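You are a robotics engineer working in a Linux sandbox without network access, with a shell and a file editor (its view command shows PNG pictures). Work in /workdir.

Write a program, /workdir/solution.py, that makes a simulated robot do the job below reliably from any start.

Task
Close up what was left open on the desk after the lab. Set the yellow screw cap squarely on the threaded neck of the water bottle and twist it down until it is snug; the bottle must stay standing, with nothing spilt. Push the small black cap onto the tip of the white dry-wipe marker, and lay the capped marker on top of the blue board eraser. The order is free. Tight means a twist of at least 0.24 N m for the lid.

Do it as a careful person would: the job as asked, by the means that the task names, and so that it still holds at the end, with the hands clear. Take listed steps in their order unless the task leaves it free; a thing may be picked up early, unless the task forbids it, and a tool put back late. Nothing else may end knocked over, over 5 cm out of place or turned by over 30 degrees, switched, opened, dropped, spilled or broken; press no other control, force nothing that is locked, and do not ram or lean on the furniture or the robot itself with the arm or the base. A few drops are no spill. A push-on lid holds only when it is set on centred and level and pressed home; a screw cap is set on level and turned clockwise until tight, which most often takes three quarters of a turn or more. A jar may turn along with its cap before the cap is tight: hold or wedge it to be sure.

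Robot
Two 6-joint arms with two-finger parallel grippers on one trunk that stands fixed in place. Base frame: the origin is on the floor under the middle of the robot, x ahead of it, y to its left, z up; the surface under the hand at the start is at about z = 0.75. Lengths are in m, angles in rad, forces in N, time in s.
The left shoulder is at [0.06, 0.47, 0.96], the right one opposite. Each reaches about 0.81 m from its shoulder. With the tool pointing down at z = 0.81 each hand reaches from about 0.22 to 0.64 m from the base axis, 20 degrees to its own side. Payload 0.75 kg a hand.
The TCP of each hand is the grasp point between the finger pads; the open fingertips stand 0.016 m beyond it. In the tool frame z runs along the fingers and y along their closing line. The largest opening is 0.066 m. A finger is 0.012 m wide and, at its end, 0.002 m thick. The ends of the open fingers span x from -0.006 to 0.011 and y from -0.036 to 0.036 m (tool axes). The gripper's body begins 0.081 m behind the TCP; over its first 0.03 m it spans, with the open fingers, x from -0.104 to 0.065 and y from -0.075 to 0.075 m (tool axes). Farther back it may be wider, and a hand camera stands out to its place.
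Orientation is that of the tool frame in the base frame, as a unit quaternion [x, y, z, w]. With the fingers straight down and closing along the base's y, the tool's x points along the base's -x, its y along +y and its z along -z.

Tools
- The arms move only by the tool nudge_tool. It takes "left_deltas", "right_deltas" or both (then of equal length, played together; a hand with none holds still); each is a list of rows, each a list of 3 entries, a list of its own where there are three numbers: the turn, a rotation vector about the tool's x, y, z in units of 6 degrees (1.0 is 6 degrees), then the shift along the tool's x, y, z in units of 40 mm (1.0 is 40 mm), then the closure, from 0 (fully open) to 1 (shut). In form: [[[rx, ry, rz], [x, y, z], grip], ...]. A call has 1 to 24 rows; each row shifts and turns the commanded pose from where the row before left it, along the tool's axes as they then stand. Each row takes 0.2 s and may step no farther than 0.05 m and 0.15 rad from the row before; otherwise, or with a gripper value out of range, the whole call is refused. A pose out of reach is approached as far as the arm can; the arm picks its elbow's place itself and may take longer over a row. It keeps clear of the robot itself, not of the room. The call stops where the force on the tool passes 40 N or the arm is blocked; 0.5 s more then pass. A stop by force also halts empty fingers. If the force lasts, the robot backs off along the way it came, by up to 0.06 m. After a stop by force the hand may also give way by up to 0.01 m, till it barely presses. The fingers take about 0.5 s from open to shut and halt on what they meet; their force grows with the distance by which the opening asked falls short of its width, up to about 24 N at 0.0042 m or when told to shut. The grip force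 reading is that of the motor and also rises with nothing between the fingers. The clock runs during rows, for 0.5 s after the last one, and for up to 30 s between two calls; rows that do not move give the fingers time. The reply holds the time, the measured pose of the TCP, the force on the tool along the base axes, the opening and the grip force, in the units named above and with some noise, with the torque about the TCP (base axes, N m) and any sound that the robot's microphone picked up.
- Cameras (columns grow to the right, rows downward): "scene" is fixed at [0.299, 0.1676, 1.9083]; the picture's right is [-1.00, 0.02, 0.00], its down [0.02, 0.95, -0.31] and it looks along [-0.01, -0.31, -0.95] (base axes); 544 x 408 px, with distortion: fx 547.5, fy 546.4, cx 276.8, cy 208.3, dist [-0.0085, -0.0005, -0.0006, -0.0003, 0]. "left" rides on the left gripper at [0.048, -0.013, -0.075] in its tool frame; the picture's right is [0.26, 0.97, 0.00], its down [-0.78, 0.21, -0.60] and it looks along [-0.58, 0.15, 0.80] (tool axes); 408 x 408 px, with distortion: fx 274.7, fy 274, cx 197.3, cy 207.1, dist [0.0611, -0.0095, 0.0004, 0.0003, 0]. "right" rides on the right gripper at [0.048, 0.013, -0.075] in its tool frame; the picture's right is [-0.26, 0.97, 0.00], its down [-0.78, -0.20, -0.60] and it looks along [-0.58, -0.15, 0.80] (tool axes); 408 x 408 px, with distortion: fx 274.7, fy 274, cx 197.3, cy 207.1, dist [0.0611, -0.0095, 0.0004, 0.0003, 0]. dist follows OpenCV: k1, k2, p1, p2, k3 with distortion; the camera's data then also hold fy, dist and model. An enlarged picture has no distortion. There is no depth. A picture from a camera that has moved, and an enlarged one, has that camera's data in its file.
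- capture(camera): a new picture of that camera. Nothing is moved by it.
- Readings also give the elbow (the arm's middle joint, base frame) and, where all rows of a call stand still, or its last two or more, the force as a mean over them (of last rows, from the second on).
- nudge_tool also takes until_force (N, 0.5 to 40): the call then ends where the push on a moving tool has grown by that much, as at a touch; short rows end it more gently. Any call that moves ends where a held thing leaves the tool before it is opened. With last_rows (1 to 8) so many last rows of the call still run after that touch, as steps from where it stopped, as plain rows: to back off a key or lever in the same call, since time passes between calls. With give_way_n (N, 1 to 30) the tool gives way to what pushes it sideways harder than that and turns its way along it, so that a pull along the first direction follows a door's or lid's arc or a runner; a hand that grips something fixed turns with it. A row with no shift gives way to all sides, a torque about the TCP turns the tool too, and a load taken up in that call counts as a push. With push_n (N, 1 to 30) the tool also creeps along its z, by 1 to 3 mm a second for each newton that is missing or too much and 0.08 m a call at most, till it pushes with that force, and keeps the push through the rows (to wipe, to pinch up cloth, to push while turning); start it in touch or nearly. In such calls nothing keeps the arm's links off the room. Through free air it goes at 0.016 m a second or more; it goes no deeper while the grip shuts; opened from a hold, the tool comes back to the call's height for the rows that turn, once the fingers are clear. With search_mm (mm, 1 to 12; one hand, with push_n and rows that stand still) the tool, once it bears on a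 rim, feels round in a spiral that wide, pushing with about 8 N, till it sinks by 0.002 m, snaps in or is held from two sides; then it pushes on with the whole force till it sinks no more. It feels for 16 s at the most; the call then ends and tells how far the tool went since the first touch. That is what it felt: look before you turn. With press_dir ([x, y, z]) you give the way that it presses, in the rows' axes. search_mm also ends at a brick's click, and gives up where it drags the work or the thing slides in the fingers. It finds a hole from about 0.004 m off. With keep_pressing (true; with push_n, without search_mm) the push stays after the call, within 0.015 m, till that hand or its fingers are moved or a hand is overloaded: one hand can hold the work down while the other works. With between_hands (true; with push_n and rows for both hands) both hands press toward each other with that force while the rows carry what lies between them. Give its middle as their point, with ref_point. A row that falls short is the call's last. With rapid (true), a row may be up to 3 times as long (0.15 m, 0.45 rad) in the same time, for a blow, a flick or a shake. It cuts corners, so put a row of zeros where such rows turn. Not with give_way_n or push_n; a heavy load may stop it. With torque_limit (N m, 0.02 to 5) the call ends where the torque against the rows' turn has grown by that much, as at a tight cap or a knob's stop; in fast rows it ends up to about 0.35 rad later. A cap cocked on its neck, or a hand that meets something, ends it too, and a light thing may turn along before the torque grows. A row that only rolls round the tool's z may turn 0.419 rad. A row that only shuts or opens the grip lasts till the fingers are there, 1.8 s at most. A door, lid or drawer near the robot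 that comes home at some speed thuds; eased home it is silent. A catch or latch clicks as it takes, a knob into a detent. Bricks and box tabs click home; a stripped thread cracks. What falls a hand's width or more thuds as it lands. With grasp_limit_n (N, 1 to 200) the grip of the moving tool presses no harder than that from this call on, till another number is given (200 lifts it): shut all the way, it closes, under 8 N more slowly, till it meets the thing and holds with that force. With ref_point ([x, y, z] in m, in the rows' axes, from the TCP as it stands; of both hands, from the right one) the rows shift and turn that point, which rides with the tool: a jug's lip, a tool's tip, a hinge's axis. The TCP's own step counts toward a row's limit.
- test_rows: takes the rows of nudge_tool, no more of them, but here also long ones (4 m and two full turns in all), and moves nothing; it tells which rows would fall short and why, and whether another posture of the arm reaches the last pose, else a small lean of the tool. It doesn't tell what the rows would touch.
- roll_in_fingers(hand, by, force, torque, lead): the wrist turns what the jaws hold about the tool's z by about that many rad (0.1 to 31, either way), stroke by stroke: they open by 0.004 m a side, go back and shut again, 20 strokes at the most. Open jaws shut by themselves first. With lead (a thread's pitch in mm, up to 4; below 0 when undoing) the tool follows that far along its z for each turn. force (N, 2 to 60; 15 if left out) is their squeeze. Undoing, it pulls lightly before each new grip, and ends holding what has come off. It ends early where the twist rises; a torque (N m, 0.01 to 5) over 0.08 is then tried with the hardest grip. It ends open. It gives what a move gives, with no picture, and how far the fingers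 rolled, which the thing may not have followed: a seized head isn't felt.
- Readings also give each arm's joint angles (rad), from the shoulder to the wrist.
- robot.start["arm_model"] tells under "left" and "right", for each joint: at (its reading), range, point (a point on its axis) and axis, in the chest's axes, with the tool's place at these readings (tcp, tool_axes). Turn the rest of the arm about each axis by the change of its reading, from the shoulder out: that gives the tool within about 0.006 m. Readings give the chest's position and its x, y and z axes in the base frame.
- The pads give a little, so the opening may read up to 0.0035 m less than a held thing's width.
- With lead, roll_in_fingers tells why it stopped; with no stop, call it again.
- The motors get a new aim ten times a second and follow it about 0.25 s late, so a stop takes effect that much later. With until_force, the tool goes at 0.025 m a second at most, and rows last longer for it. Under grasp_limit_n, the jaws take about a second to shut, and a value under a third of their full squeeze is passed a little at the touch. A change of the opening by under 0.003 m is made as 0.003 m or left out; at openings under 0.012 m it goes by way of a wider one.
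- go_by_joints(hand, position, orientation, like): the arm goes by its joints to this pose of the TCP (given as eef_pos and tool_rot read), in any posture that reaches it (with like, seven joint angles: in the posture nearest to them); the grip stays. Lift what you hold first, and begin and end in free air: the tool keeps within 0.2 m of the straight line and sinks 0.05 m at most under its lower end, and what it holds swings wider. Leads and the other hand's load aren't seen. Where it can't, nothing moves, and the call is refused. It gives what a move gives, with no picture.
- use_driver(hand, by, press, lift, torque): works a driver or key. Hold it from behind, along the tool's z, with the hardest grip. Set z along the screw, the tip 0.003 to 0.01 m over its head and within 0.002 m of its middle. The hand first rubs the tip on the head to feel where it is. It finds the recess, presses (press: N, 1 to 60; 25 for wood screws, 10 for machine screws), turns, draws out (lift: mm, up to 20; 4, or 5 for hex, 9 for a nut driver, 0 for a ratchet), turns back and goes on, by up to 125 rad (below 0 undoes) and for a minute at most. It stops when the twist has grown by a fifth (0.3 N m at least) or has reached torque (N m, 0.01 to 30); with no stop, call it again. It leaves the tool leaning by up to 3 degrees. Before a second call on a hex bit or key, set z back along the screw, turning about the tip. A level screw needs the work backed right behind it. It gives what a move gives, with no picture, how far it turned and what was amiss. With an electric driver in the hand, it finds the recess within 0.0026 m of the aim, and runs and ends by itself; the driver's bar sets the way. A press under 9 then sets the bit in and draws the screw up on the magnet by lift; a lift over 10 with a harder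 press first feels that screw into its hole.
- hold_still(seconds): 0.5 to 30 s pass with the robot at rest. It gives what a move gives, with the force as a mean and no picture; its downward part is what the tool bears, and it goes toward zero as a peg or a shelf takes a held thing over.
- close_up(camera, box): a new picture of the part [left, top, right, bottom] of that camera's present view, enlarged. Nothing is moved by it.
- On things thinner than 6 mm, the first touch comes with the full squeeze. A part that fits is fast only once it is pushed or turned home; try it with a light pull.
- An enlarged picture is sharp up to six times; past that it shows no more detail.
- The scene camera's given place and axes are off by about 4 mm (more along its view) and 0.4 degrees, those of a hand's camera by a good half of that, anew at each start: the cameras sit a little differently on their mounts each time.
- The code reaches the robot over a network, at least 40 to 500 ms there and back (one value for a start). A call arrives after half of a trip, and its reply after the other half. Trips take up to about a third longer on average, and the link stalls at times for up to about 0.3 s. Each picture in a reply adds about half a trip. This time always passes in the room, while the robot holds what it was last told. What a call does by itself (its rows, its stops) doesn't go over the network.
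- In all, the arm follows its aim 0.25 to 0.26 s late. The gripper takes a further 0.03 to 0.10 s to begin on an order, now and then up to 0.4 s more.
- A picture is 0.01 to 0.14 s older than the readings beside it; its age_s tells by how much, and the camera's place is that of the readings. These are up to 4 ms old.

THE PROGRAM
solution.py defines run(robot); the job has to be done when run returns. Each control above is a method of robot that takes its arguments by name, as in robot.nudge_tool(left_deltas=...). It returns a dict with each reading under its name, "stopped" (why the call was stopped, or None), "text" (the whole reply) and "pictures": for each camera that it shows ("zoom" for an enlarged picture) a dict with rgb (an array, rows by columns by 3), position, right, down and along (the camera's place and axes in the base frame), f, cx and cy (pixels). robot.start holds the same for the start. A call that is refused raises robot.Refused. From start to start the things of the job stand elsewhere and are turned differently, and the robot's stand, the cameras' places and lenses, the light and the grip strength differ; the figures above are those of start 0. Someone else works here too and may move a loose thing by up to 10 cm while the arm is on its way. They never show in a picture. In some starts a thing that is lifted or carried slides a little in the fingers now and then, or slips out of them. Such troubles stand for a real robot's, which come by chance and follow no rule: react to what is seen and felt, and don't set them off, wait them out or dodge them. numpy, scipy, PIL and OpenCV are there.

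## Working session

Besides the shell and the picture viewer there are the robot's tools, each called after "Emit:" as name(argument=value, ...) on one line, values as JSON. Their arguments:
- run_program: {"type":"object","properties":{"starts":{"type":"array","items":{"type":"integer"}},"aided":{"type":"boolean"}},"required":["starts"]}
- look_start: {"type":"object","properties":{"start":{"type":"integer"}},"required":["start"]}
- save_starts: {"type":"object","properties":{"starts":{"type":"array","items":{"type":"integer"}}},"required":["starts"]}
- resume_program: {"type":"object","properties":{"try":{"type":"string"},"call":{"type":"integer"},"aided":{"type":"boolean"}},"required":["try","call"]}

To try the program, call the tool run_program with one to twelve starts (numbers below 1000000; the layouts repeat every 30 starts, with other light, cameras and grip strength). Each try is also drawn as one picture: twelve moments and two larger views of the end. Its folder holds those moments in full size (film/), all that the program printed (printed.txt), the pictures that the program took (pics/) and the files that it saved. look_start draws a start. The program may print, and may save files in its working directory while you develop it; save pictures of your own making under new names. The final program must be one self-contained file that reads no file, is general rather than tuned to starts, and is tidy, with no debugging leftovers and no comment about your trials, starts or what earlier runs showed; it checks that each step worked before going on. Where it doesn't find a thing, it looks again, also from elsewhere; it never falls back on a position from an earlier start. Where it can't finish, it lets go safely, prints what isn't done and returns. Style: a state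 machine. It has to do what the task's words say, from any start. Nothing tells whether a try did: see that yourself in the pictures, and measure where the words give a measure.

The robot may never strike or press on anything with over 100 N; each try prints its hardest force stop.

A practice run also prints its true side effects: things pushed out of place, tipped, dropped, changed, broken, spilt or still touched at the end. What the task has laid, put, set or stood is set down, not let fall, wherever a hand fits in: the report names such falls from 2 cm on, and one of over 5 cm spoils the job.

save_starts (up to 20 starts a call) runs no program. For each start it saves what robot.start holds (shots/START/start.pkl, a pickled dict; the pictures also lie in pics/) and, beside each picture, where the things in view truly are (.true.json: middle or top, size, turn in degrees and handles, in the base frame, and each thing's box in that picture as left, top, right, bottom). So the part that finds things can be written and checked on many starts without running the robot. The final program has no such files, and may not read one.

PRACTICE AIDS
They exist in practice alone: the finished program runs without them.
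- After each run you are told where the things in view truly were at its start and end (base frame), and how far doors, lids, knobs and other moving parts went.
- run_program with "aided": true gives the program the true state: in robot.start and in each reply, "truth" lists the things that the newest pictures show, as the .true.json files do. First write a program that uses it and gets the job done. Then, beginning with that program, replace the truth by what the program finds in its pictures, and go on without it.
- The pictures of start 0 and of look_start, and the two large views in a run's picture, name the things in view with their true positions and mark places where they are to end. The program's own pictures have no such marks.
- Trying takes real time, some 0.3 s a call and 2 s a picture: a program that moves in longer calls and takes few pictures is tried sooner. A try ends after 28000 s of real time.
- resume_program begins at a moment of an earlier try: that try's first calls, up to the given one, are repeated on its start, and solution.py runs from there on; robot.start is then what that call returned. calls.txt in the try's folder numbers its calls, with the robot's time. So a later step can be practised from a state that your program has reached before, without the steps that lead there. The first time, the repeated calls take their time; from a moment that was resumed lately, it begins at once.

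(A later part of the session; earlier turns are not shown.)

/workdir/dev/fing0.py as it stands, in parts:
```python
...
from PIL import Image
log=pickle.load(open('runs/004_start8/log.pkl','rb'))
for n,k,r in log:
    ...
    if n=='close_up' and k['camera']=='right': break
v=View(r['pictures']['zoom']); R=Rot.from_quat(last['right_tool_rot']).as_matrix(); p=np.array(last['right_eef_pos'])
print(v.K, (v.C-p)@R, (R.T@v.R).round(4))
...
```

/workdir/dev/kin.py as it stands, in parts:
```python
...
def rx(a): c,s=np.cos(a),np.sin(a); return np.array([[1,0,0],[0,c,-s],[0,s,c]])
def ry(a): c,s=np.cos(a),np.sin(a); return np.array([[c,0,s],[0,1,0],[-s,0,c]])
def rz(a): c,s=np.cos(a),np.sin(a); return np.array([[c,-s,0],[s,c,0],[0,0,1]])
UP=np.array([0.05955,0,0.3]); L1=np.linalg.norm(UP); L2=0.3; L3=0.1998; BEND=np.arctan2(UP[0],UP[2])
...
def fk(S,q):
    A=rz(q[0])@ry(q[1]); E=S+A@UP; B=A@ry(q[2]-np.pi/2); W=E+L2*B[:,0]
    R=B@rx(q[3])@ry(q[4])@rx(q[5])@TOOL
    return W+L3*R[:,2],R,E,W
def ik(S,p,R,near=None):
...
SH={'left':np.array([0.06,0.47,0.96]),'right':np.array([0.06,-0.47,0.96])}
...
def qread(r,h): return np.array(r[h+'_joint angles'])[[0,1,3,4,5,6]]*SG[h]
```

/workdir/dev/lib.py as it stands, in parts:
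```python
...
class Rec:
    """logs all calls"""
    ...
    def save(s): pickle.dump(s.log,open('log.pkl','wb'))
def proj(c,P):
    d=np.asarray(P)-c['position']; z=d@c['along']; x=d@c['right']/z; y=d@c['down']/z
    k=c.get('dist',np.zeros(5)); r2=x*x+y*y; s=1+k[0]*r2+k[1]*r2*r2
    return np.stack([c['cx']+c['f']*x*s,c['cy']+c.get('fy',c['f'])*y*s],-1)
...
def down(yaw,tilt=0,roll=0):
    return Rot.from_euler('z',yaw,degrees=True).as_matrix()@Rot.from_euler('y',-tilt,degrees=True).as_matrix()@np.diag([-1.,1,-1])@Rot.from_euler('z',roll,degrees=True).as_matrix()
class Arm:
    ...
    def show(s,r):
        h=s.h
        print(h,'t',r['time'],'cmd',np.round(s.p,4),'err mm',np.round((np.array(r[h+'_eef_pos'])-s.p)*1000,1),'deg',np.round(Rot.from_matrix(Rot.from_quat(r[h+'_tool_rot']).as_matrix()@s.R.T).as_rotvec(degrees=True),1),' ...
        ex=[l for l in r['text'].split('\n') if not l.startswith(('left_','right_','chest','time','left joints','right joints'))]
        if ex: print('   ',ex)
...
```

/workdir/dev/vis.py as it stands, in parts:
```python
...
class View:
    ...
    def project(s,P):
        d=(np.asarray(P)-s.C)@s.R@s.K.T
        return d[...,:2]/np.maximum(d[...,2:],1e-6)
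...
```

View /workdir/dev/o.png

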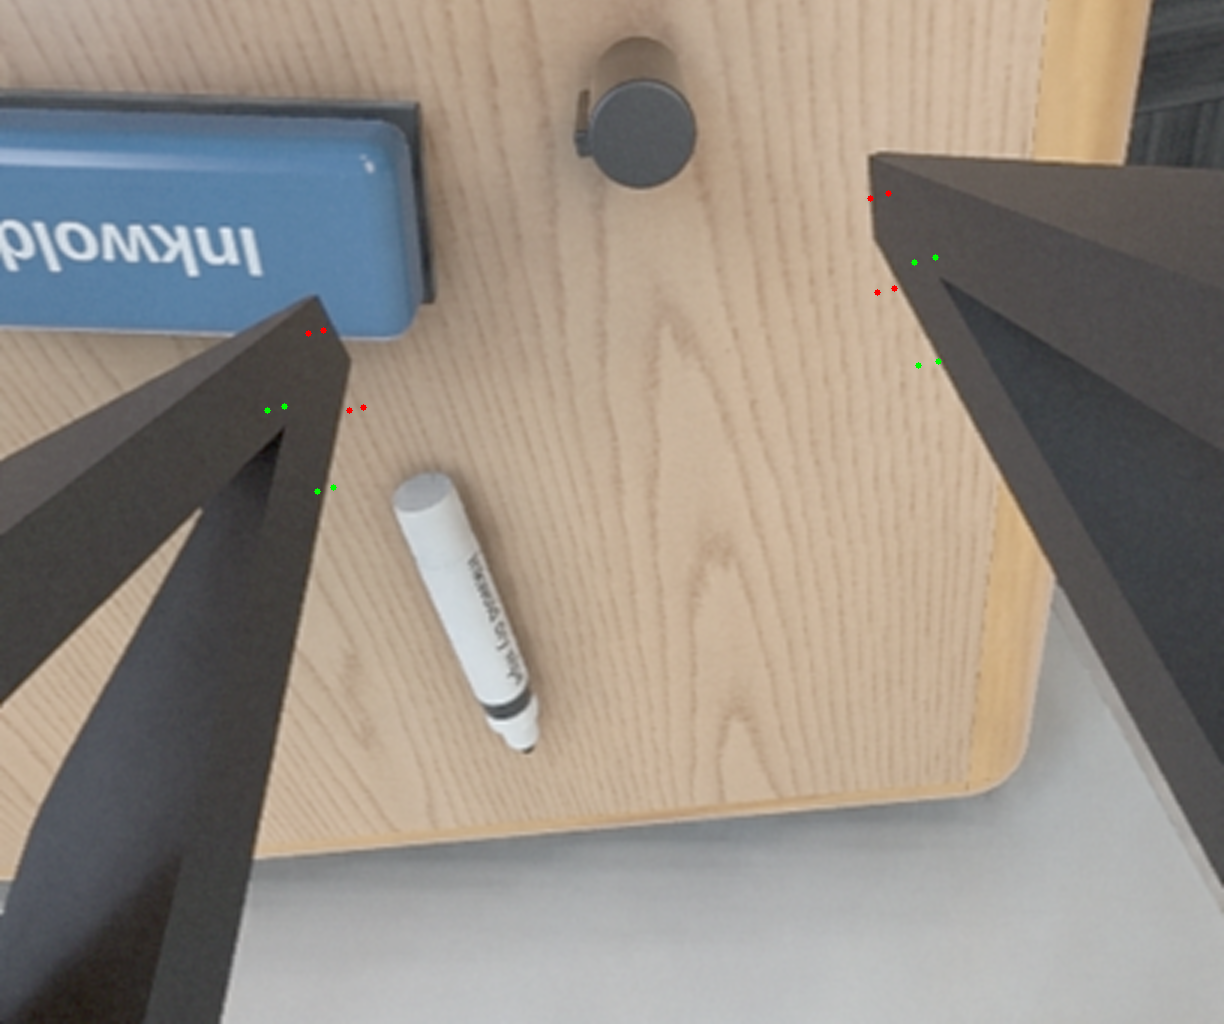

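```bash
cd /workdir; cat > dev/fing1.py <<'E'
import sys,pickle; sys.path.insert(0,'/workdir/dev')
from vis import *
from PIL import Image
np.set_printoptions(precision=2,suppress=True,linewidth=200)
res={1:[],-1:[]};ims=[]
for i in range(40):
    s=pickle.load(open(f'shots/{i}/start.pkl','rb'))
    v=View(s['pictures']['left']); R=Rot.from_quat(s['left_tool_rot']).as_matrix(); p=np.array(s['left_eef_pos'])
    v.C=(v.C-p)@R; v.R=R.T@v.R
    if i<3: print(v.C*1000,v.R.round(4).tolist())
    g=v.rgb.mean(2).astype(np.float32)
    for sd in (1,-1):
        xs=np.arange(-0.03,0.035,0.0001); zs=np.arange(-0.03,0.035,0.0001); X,Z=np.meshgrid(xs,zs)
        uv=v.project(np.stack([X,np.full_like(X,sd*0.033),Z],-1)).astype(np.float32)
        o=cv2.remap(g,uv[...,0],uv[...,1],cv2.INTER_CUBIC)
        if i<6: ims.append(cv2.resize(o,None,fx=0.4,fy=0.4))
        res[sd].append(o)
for sd in(1,-1):
    m=np.median(np.array(res[sd]),0); ims.append(m)
    th=(m[380,340]+np.median(m[560:600,250:400]))/2
    for z in (-0.02,-0.01,-0.005,0,0.005,0.01,0.013,0.014,0.015,0.016,0.017):
        row=m[int(round((z+0.03)/0.0001))]; d=np.where(row<th)[0]
        print(sd,z,(xs[d[0]]*1000,xs[d[-1]]*1000) if len(d) else None)
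    print([round(zs[np.where(m[:,int((x+0.03)/0.0001)]<th)[0][-1]]*1000,1) for x in (0,0.002,0.004,0.006,0.008)])
Image.fromarray(np.vstack([np.hstack(ims[:5]),np.hstack(ims[-2:])]).clip(0,255).astype(np.uint8)).save('dev/o.png')
E
python3 dev/fing1.py
```

```text
[ 47.12 -12.06 -74.24] [[0.2571, -0.7761, -0.5758], [0.9664, 0.2066, 0.1531], [0.0001, -0.5958, 0.8031]]
[ 47.07 -12.41 -74.42] [[0.2564, -0.776, -0.5763], [0.9666, 0.2062, 0.1524], [0.0005, -0.5961, 0.8029]]
[ 47.32 -12.06 -74.45] [[0.2572, -0.7763, -0.5755], [0.9664, 0.207, 0.1526], [0.0007, -0.5954, 0.8034]]
1 -0.02 (np.float64(-8.900000000000126), np.float64(20.29999999999969))
1 -0.01 (np.float64(-6.800000000000139), np.float64(17.199999999999715))
1 -0.005 (np.float64(-5.8000000000001455), np.float64(15.699999999999728))
1 0 (np.float64(-4.800000000000152), np.float64(14.099999999999739))
1 0.005 (np.float64(-3.6000000000001586), np.float64(12.599999999999744))
1 0.01 (np.float64(-2.700000000000164), np.float64(11.09999999999975))
1 0.013 (np.float64(-2.1000000000001675), np.float64(9.999999999999758))
1 0.014 (np.float64(-1.8000000000001695), np.float64(9.199999999999765))
1 0.015 (np.float64(-1.5000000000001714), np.float64(8.699999999999763))
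1 0.016 (np.float64(-1.3000000000001726), np.float64(7.599999999999774))
1 0.017 (np.float64(-1.0000000000001743), np.float64(5.89999999999978))
[np.float64(17.5), np.float64(17.5), np.float64(17.4), np.float64(17.0), np.float64(15.6)]
-1 -0.02 (np.float64(-4.300000000000154), np.float64(34.899999999999615))
-1 -0.01 (np.float64(-3.40000000000016), np.float64(34.899999999999615))
-1 -0.005 (np.float64(-2.900000000000163), np.float64(34.899999999999615))
-1 0 (np.float64(-2.600000000000165), np.float64(34.899999999999615))
-1 0.005 (np.float64(-2.1000000000001675), np.float64(34.899999999999615))
-1 0.01 (np.float64(-1.6000000000001706), np.float64(34.899999999999615))
-1 0.013 (np.float64(-1.400000000000172), np.float64(34.899999999999615))
-1 0.014 (np.float64(-1.0000000000001743), np.float64(34.899999999999615))
-1 0.015 (np.float64(-0.2000000000001792), np.float64(34.899999999999615))
-1 0.016 (np.float64(1.3999999999998112), np.float64(34.899999999999615))
-1 0.017 (np.float64(2.8999999999998054), np.float64(34.899999999999615))
[np.float64(15.4), np.float64(16.2), np.float64(18.5), np.float64(17.1), np.float64(17.2)]
```

View /workdir/dev/o.png

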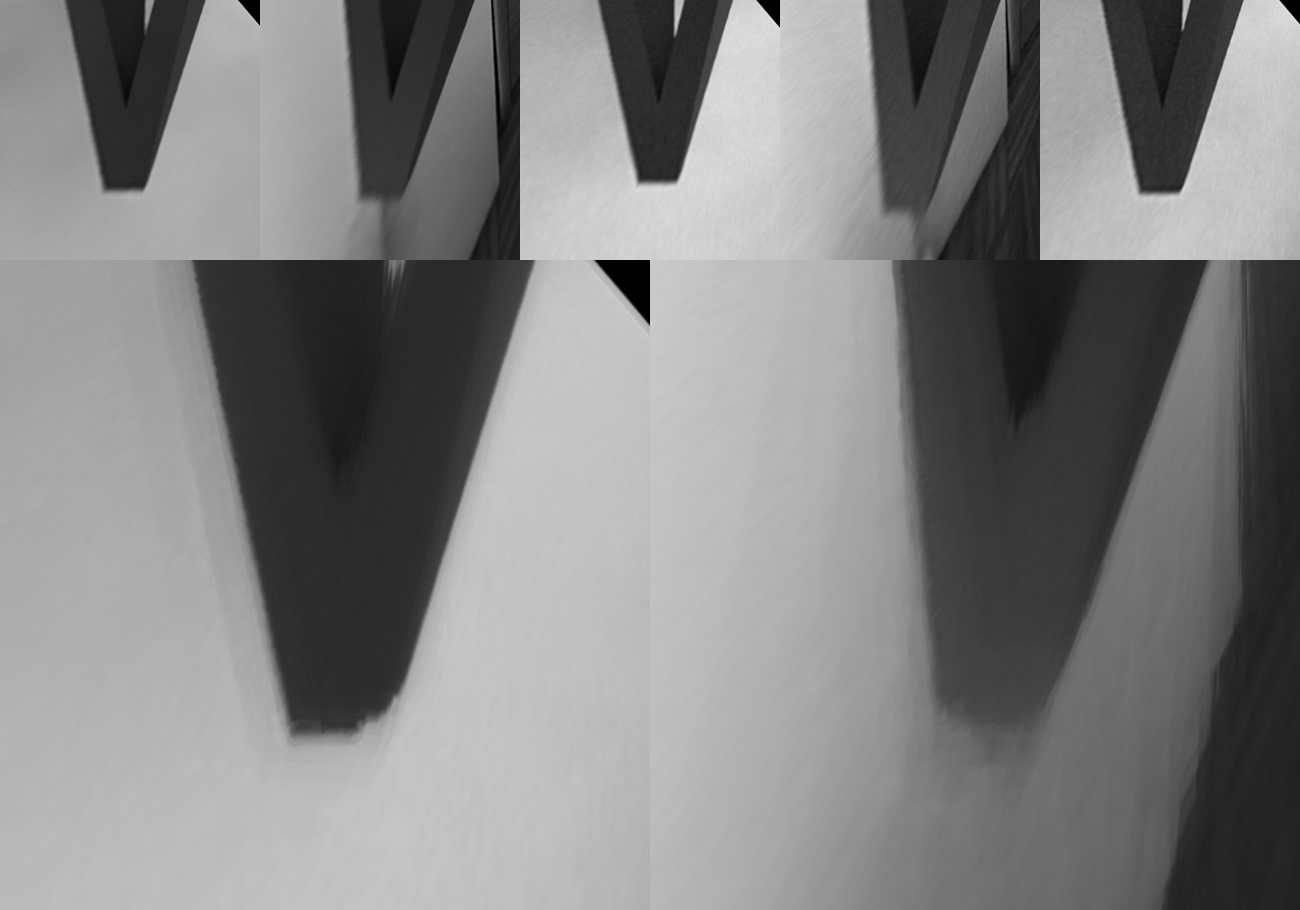

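```bash
cd /workdir; cat > solution.py <<'E'
import sys; sys.path.insert(0,'/workdir/dev')
from lib import *
import io, contextlib
def run(robot):
    robot=Rec(robot)
    try:
        with open('out.txt','w') as f, contextlib.redirect_stdout(f): go(robot)
    finally: robot.save()
def go(robot):
    A=Arm(robot,'right')
    c=robot.start['pictures']['scene']
    def shot(back=0.1,h=110):
        u=proj(c,A.p-back*A.R[:,2]); u=np.clip(u,h,np.array([544,408])-h)
        robot.close_up(camera='scene',box=[int(u[0]-h),int(u[1]-h),int(u[0]+h),int(u[1]+h)])
    def gj(p,R):
        r=robot.go_by_joints(hand='right',position=[float(v) for v in p],orientation=[float(v) for v in Rot.from_matrix(R).as_quat()])
        A.p,A.R=np.array(p,float),R; A.show(r)
    A.go([0.35,-0.2,1.12],down(45,20))
    gj([0.42,-0.06,1.1],down(48,90)); shot(0.12)
    A.go(None,down(48,90,90)); shot(0.12)
    A.go(None,down(48,90,165)); shot(0.12)
    A.g=1.0; A.go(None,down(48,90,0)); shot(0.04,60)
    A.g=0.0
    gj([0.4,-0.1,1.15],down(48,90)); shot(0.3,170)
    gj([0.4,-0.1,1.25],down(48,170)); shot(0.1)
    gj([0.4,-0.1,1.15],down(48,90))
    gj([0.383,-0.128,1.0],down(45))
    gj([0.383,-0.128,0.85],down(45))
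    for d in ([0,0,0],[2,0,0],[2,0,0],[-2,0,0],[-2,0,0],[0,0,3],[0,0,3],[0,0,3],[0,0,-3],[0,0,-3]):
        gj(A.p+np.array(d)/1000,A.R)
    A.go()
    for g in (0,0.3,0.5,0.7,0.9,1.0):
        A.g=g; A.go(); robot.close_up(camera='right',box=[0,0,408,408])
E
```

```text
(no output)
```

Emit:
run_program(starts=[37])

```text
start 37: the program crashed; ended at 18 s after 12 calls; force stops 0; side effects: none; picture: runs/005_start37/film.png
truly, at the start (base frame, m): dry-wipe marker middle [0.541, -0.073, 0.758], turned -45.0 degrees; board eraser middle [0.424, -0.213, 0.764], turned -174.0 degrees; water bottle middle [0.256, -0.218, 0.856], turned 108.0 degrees; microphone mute key middle [0.264, -0.539, 0.925], slid to -0.0 (shut 0.0, open 0.002); microphone head middle [0.264, -0.539, 0.87], turned to -0.0 degrees (shut 0.0, open 35.0); lid middle [0.241, -0.311, 0.756], turned -45.0 degrees
truly, at the end (base frame, m): dry-wipe marker middle [0.541, -0.073, 0.758], turned -45.0 degrees; board eraser middle [0.424, -0.213, 0.764], turned -174.0 degrees; water bottle middle [0.256, -0.218, 0.856], turned 108.0 degrees
truly, parts that move: microphone mute key slides from 0 (shut) to 2 (open) mm: -0 at the start, -0 to -0 on the way, -0 at the end; microphone head turns from 0 (shut) to 35 (open) degrees: -0 at the start, -0 to -0 on the way, -0 at the end
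Traceback (most recent call last):
  File "solution.py", line 7, in run
    with open('out.txt','w') as f, contextlib.redirect_stdout(f): go(robot)
                                                                  ~~^^^^^^^
  File "solution.py", line 25, in go
    gj([0.4,-0.1,1.25],down(48,170)); shot(0.1)
    ~~^^^^^^^^^^^^^^^^^^^^^^^^^^^^^^
  File "solution.py", line 16, in gj
    r=robot.go_by_joints(hand='right',position=[float(v) for v in p],orientation=[float(v) for v in Rot.from_matrix(R).as_quat()])
  File "/workdir/dev/lib.py", line 10, in g
    r=f(**k); s.log.append((n,k,r)); return r
Refused: it found no way there; nothing moved
```

```bash
cd /workdir; cut -c1-200 runs/005_start37/out.txt; cat > dev/grip0.py <<'E'
import sys,pickle; sys.path.insert(0,'/workdir/dev')
from vis import *
from PIL import Image
log=pickle.load(open('runs/005_start37/log.pkl','rb'))
ims=[]
for n,k,r in log:
    if 'right_eef_pos' in r: last=r
    if n=='close_up':
        v=View(r['pictures']['zoom']); R=Rot.from_quat(last['right_tool_rot']).as_matrix(); p=np.array(last['right_eef_pos'])
        ax=0 if abs(R[2,0])<0.5 else 1
        res=0.0005; A,Z=np.meshgrid(np.arange(-0.12,0.12,res),np.arange(-0.3,0.04,res))
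        uv=v.project(p+A[...,None]*R[:,ax]+Z[...,None]*R[:,2]).astype(np.float32)
        im=cv2.remap((255*(v.rgb/255.)**0.6).astype(np.uint8),uv[...,0],uv[...,1],cv2.INTER_CUBIC)
        for a in np.arange(-0.12,0.12,0.02):
            c=int(round((a+0.12)/res)); im[::4,c]=(0,255,0); cv2.putText(im,'%d'%round(a*1000),(c,12),0,0.35,(255,0,0))
        for a in np.arange(-0.3,0.04,0.02):
            c=int(round((a+0.3)/res)); im[c,::4]=(0,255,0); cv2.putText(im,'%d'%round(a*1000),(0,c),0,0.35,(255,0,0))
        ims.append(im); print('xy'[ax])
Image.fromarray(np.hstack(ims[:4])).save('dev/o.png')
E
python3 dev/grip0.py
```

```text
right t 2.2 cmd [ 0.35 -0.2   1.12] err mm [ 0.1 -4.1 -1.4] deg [-0.5  0.5 -0.4] F [-7.9, -6.8, -6.9] T [-0.32, 0.2, -0.05] w 0.0661 0.0 q [0.735, -0.096, 0.0, 1.522, 0.014, 1.379, -0.045]
right t 5.0 cmd [ 0.42 -0.06  1.1 ] err mm [ 1.2 -0.6 -3.1] deg [-0.6  0.7 -0.2] F [2.7, 0.6, 6.0] T [-0.35, 0.26, 0.05] w 0.0661 0.0 q [0.855, 0.098, 0.0, 2.009, 0.04, -0.518, -0.033]
right t 8.5 cmd [ 0.42 -0.06  1.1 ] err mm [ 0.8 -0.7 -4.9] deg [-0.8  0.1 -0.2] F [0.2, -2.2, 5.5] T [-0.36, 0.21, 0.06] w 0.0661 0.0 q [0.857, 0.099, 0.0, 2.014, 0.044, -0.532, 1.525]
right t 11.3 cmd [ 0.42 -0.06  1.1 ] err mm [-0.2  0.4 -5.6] deg [-0.6  0.4  0.1] F [-2.0, 0.2, 4.3] T [-0.17, 0.22, -0.03] w 0.0661 0.1 q [0.859, 0.101, 0.0, 2.014, 0.037, -0.534, 2.845]
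right t 16.8 cmd [ 0.42 -0.06  1.1 ] err mm [ 0.   0.2 -7.3] deg [-0.4  0.9  0.1] F [-1.8, -2.4, 0.9] T [0.16, -0.17, 0.03] w 0.0 24.4 q [0.857, 0.103, 0.0, 2.016, 0.037, -0.531, -0.026]
right t 17.8 cmd [ 0.4  -0.1   1.15] err mm [  3.5   5.5 -15.2] deg [-1.2  1.1  0.1] F [7.9, 11.8, -1.7] T [0.33, -0.23, -0.04] w 0.0 24.4 q [0.824, -0.079, 0.0, 2.072, -0.042, -0.393, 0.038]
y
x
y
y
y
```

View /workdir/dev/o.png

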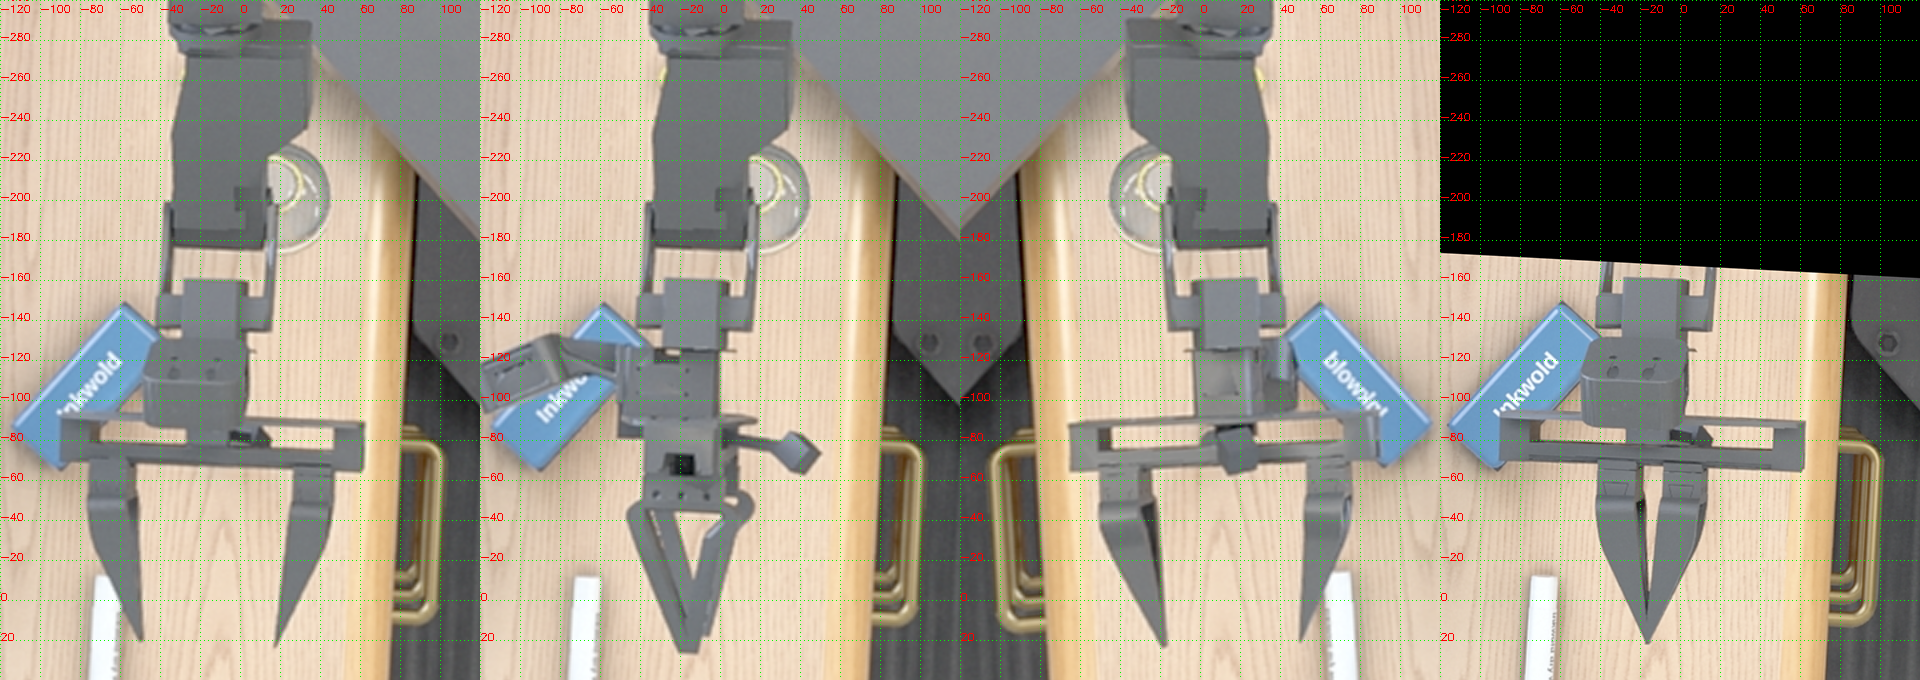

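```bash
cd /workdir; cat >> dev/kin.py <<'E'
def axes(S,q):
    A0=rz(q[0]);A=A0@ry(q[1]); E=S+A@UP; B=A@ry(q[2]-np.pi/2); W=E+L2*B[:,0]; C=B@rx(q[3])@ry(q[4])
    return [(S,A0[:,2]),(S,A[:,1]),(E,A[:,1]),(W,B[:,0]),(W,C[:,1]),(W,C[:,0])]
def jac(S,q):
    p=fk(S,q)[0]
    return np.array([np.r_[np.cross(a,p-o),a] for o,a in axes(S,q)]).T
E
cat > dev/fr2.py <<'E'
import sys,pickle; sys.path.insert(0,'/workdir/dev')
from kin import *
np.set_printoptions(precision=2,suppress=True,linewidth=200)
for run in sys.argv[1:]:
  log=pickle.load(open(run+'/log.pkl','rb'))
  s=log[0][2]; P={h:(np.array(s[h+'_eef_pos']),Rot.from_quat(s[h+'_tool_rot']).as_matrix()) for h in SH}
  D=[];bad=set()
  for n,k,r in log[1:]:
    if n not in('nudge_tool',): continue
    h='left' if 'left_deltas' in k else 'right'
    p,R=P[h]
    for row in k.get(h+'_deltas',[]):
        p=p+R@np.array(row[1])*0.04; R=R@Rot.from_rotvec(np.array(row[0])*np.radians(6)).as_matrix()
    P[h]=(p,R)
    if 'out of reach' in r['text'] or r['stopped']: bad.add(h)
    if h in bad: continue
    q=qread(r,h); qc=ik(SH[h],p,R,q); pm=np.array(r[h+'_eef_pos']); qm=ik(SH[h],pm,Rot.from_quat(r[h+'_tool_rot']).as_matrix(),q)
    tau=jac(SH[h],qm).T@np.r_[r[h+'_force'],r[h+'_wrist_torque']]
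    D.append((qc-qm,tau))
    if len(D)<6 or len(D)>30: print(h[0],(qc-qm)*1000,tau)
  D=np.array(D)[4:31]
  for j in range(6):
    a=np.polyfit(D[:,0,j],D[:,1,j],1); print(j,a,np.std(D[:,1,j]-np.polyval(a,D[:,0,j])),D[:,1,j].min(),D[:,1,j].max())
E
python3 dev/fr2.py runs/004_start8 runs/004_start3
```

```text
r [  7.41   6.94 -20.81 -10.25   9.52   8.94] [ 0.02  1.28  3.82 -0.09  1.34  0.07]
r [  1.34   6.22 -10.5    6.41  -1.99  -7.69] [-0.07  1.09  4.66 -0.13  2.68 -0.  ]
r [ -0.93   2.63 -11.45  11.67  -4.74  -6.96] [-0.07  1.38  4.75 -0.03  2.94  0.04]
r [  1.23   3.94 -10.15  12.4   -5.81  -0.76] [-0.31  2.1   5.91 -0.14  3.89 -0.04]
r [ 1.17  3.44  7.75 11.85 -7.15 -1.08] [-0.22 -2.93 -2.61 -0.1  -0.47 -0.02]
r [  2.76 -33.61  12.18  18.31 -13.2   -9.86] [-0.44  0.67 -4.24 -0.09 -2.21  0.04]
l [ -2.55   6.36 -10.69  -9.31   4.95   5.14] [ 0.19  1.06  4.29  0.16  2.01 -0.08]
l [ -5.15   0.49   7.51  -4.84 -17.24   2.62] [ 0.23 -2.82 -2.47  0.01 -0.48 -0.06]
l [ -6.42  -1.62 -10.34  -4.64 -13.72  -2.48] [-0.13 -0.03  3.79 -0.01  2.1   0.03]
l [ -8.59   0.33 -12.13   4.18  -9.19 -15.25] [0.79 0.16 4.14 0.03 2.12 0.02]
l [  2.44 -36.43   7.65   6.54 -26.25 -13.74] [-0.61  3.72 -1.25 -0.05  0.54 -0.08]
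l [ -2.52 -34.12   1.34  -6.87  -5.46   3.54] [ 0.49  2.79  0.56 -0.03  0.87  0.02]
l [ -2.33 -32.55   1.63   4.48  -7.13 -21.72] [ 0.56  2.6  -0.41  0.01  0.44  0.1 ]
l [ -2.04 -30.2    0.7    4.69  -8.7  -14.44] [-1.06  2.15  0.39  0.09  0.39 -0.04]
0 [-101.72   -0.06] 0.26981278727769387 -0.5979599999999998 0.5804699999999998
1 [-49.2   -0.59] 1.5627640004299908 -3.0260035056492325 2.5771275155682223
2 [-422.63    0.73] 1.687145708707582 -4.235538342031589 5.612940915893305
3 [-10.77   0.12] 0.14665611059952813 -0.2588173310151442 0.29713089099512746
4 [200.93   1.29] 1.268815611367132 -2.211485292574153 3.32751246907926
5 [-4.56 -0.02] 0.02304648098636651 -0.045902524441850466 0.060409593155456534
r [  8.59   4.55 -15.84 -14.6    6.     3.8 ] [ 0.09  1.23  4.78 -0.04  1.94  0.1 ]
r [  6.79   6.42 -10.35   0.69  -0.49  -2.89] [-0.16  0.45  3.73 -0.12  2.5   0.05]
r [  6.42   1.49  -2.28  -0.85 -11.83   0.62] [-0.17  1.77  5.81 -0.02  3.53  0.03]
r [ 1.01  3.8  -9.54  0.61 -7.67  4.  ] [-0.47  2.34  6.55 -0.13  4.27 -0.01]
r [  2.33   4.41  15.02  -0.23 -14.96   5.54] [ 0.   -3.48 -3.36  0.11 -0.72  0.06]
r [  3.24 -36.58  15.01   2.99 -18.42   0.43] [-0.51  0.61 -4.64 -0.04 -2.46  0.09]
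l [  2.69   8.39 -16.8   -7.68   5.3    7.1 ] [-0.17  1.18  4.98 -0.04  2.41 -0.04]
l [  1.7    2.29   0.5  -13.43  -5.17   8.5 ] [ 0.46 -2.75 -3.01  0.01 -0.9  -0.14]
l [ -6.22  -3.58 -10.62   3.32 -10.7  -10.99] [ 1.32  0.4   4.77 -0.08  2.58 -0.12]
l [ -6.59   0.68 -16.72  -7.43  -8.46  -1.71] [ 0.59  0.14  4.6  -0.06  2.53 -0.05]
l [ -1.38 -39.63   4.41  -8.39  -9.22  -0.27] [-0.32  3.65 -1.5  -0.11  0.54 -0.09]
l [ -2.18 -36.93   0.88   7.07  -5.62 -10.47] [ 0.39  4.63  0.08 -0.    0.9   0.07]
l [ -2.42 -35.56  -0.01   2.17  -5.33 -20.02] [ 0.2   4.   -0.19  0.14  0.92  0.18]
l [ -1.66 -33.79  -0.69   2.98  -7.7  -20.41] [ 0.34  3.52 -0.29  0.07  0.64  0.14]
0 [-110.02    0.04] 0.24149253702756565 -0.7506300000000017 0.61093
1 [-49.52  -0.08] 1.7431725690759443 -3.4831119577650136 3.1572131494197637
2 [-462.76    3.02] 1.560807482427575 -4.6378274146013 6.3015655431078414
3 [-0.94 -0.  ] 0.1307561025112371 -0.23855897899812317 0.32074377516327385
4 [126.89   1.96] 1.5621512340683166 -2.4612643223025232 3.6245739052819355
5 [-3.38  0.02] 0.03699447128074809 -0.08129807490416514 0.08978100110069295
```

```bash
cd /workdir; cat > dev/dims.py <<'E'
import sys,pickle,json; sys.path.insert(0,'/workdir/dev')
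from vis import *
from PIL import Image
def load(n):
    d=json.load(open(f'runs/003_start3/pics/{n}.json')); d['rgb']=np.array(Image.open(f'runs/003_start3/pics/{n}.png').convert('RGB')); return View(d)
def sheet(v,c,a,ra,rb,res,gs):
    a=np.array(a,float); a/=np.linalg.norm(a); b=np.cross(a,v.C-c); b/=np.linalg.norm(b)
    B,A=np.meshgrid(np.arange(-rb,rb,res),np.arange(ra[1],ra[0],-res))
    uv=v.project(c+A[...,None]*a+B[...,None]*b).astype(np.float32)
    im=cv2.remap(v.rgb,uv[...,0],uv[...,1],cv2.INTER_CUBIC)
    for t in np.arange(-rb,rb,gs):
        k=int(round((t+rb)/res)); im[::5,k]=(0,255,0); cv2.putText(im,'%d'%round(t*1000),(k,12),0,0.35,(255,0,0))
    for t in np.arange(ra[1],ra[0],-gs):
        k=min(int(round((ra[1]-t)/res)),len(im)-1); im[k,::5]=(0,255,0); cv2.putText(im,'%d'%round(t*1000),(0,k),0,0.35,(255,0,0))
    return im
log=pickle.load(open('runs/004_start8/log.pkl','rb'))
Z=[View(r['pictures']['zoom']) for n,k,r in log if n=='close_up' and k['camera']=='scene']
c=np.array([0.541,-0.073,0.7585]); v=min(Z,key=lambda v:np.abs(v.project(c)-[272,204]).max())
ims=[sheet(v,c+[0.006,-0.006,0],[1,1,0],(-0.07,0.07),0.02,0.00014,0.005),sheet(load('004_zoom'),np.array([0.289,-0.38,0.75]),[0,0,1],(-0.04,0.24),0.05,0.00028,0.01),sheet(load('001_zoom'),np.array([0.383,-0.128,0.75]),[0,0,1],(-0.04,0.06),0.025,0.0001,0.005),sheet(load('003_zoom'),np.array([0.24,-0.311,0.75]),[0,0,1],(-0.05,0.05),0.03,0.0001,0.005)]
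Image.fromarray(np.hstack([i[:998] for i in ims])).save('dev/o.png')
E
python3 dev/dims.py
```

```text
(no output)
```

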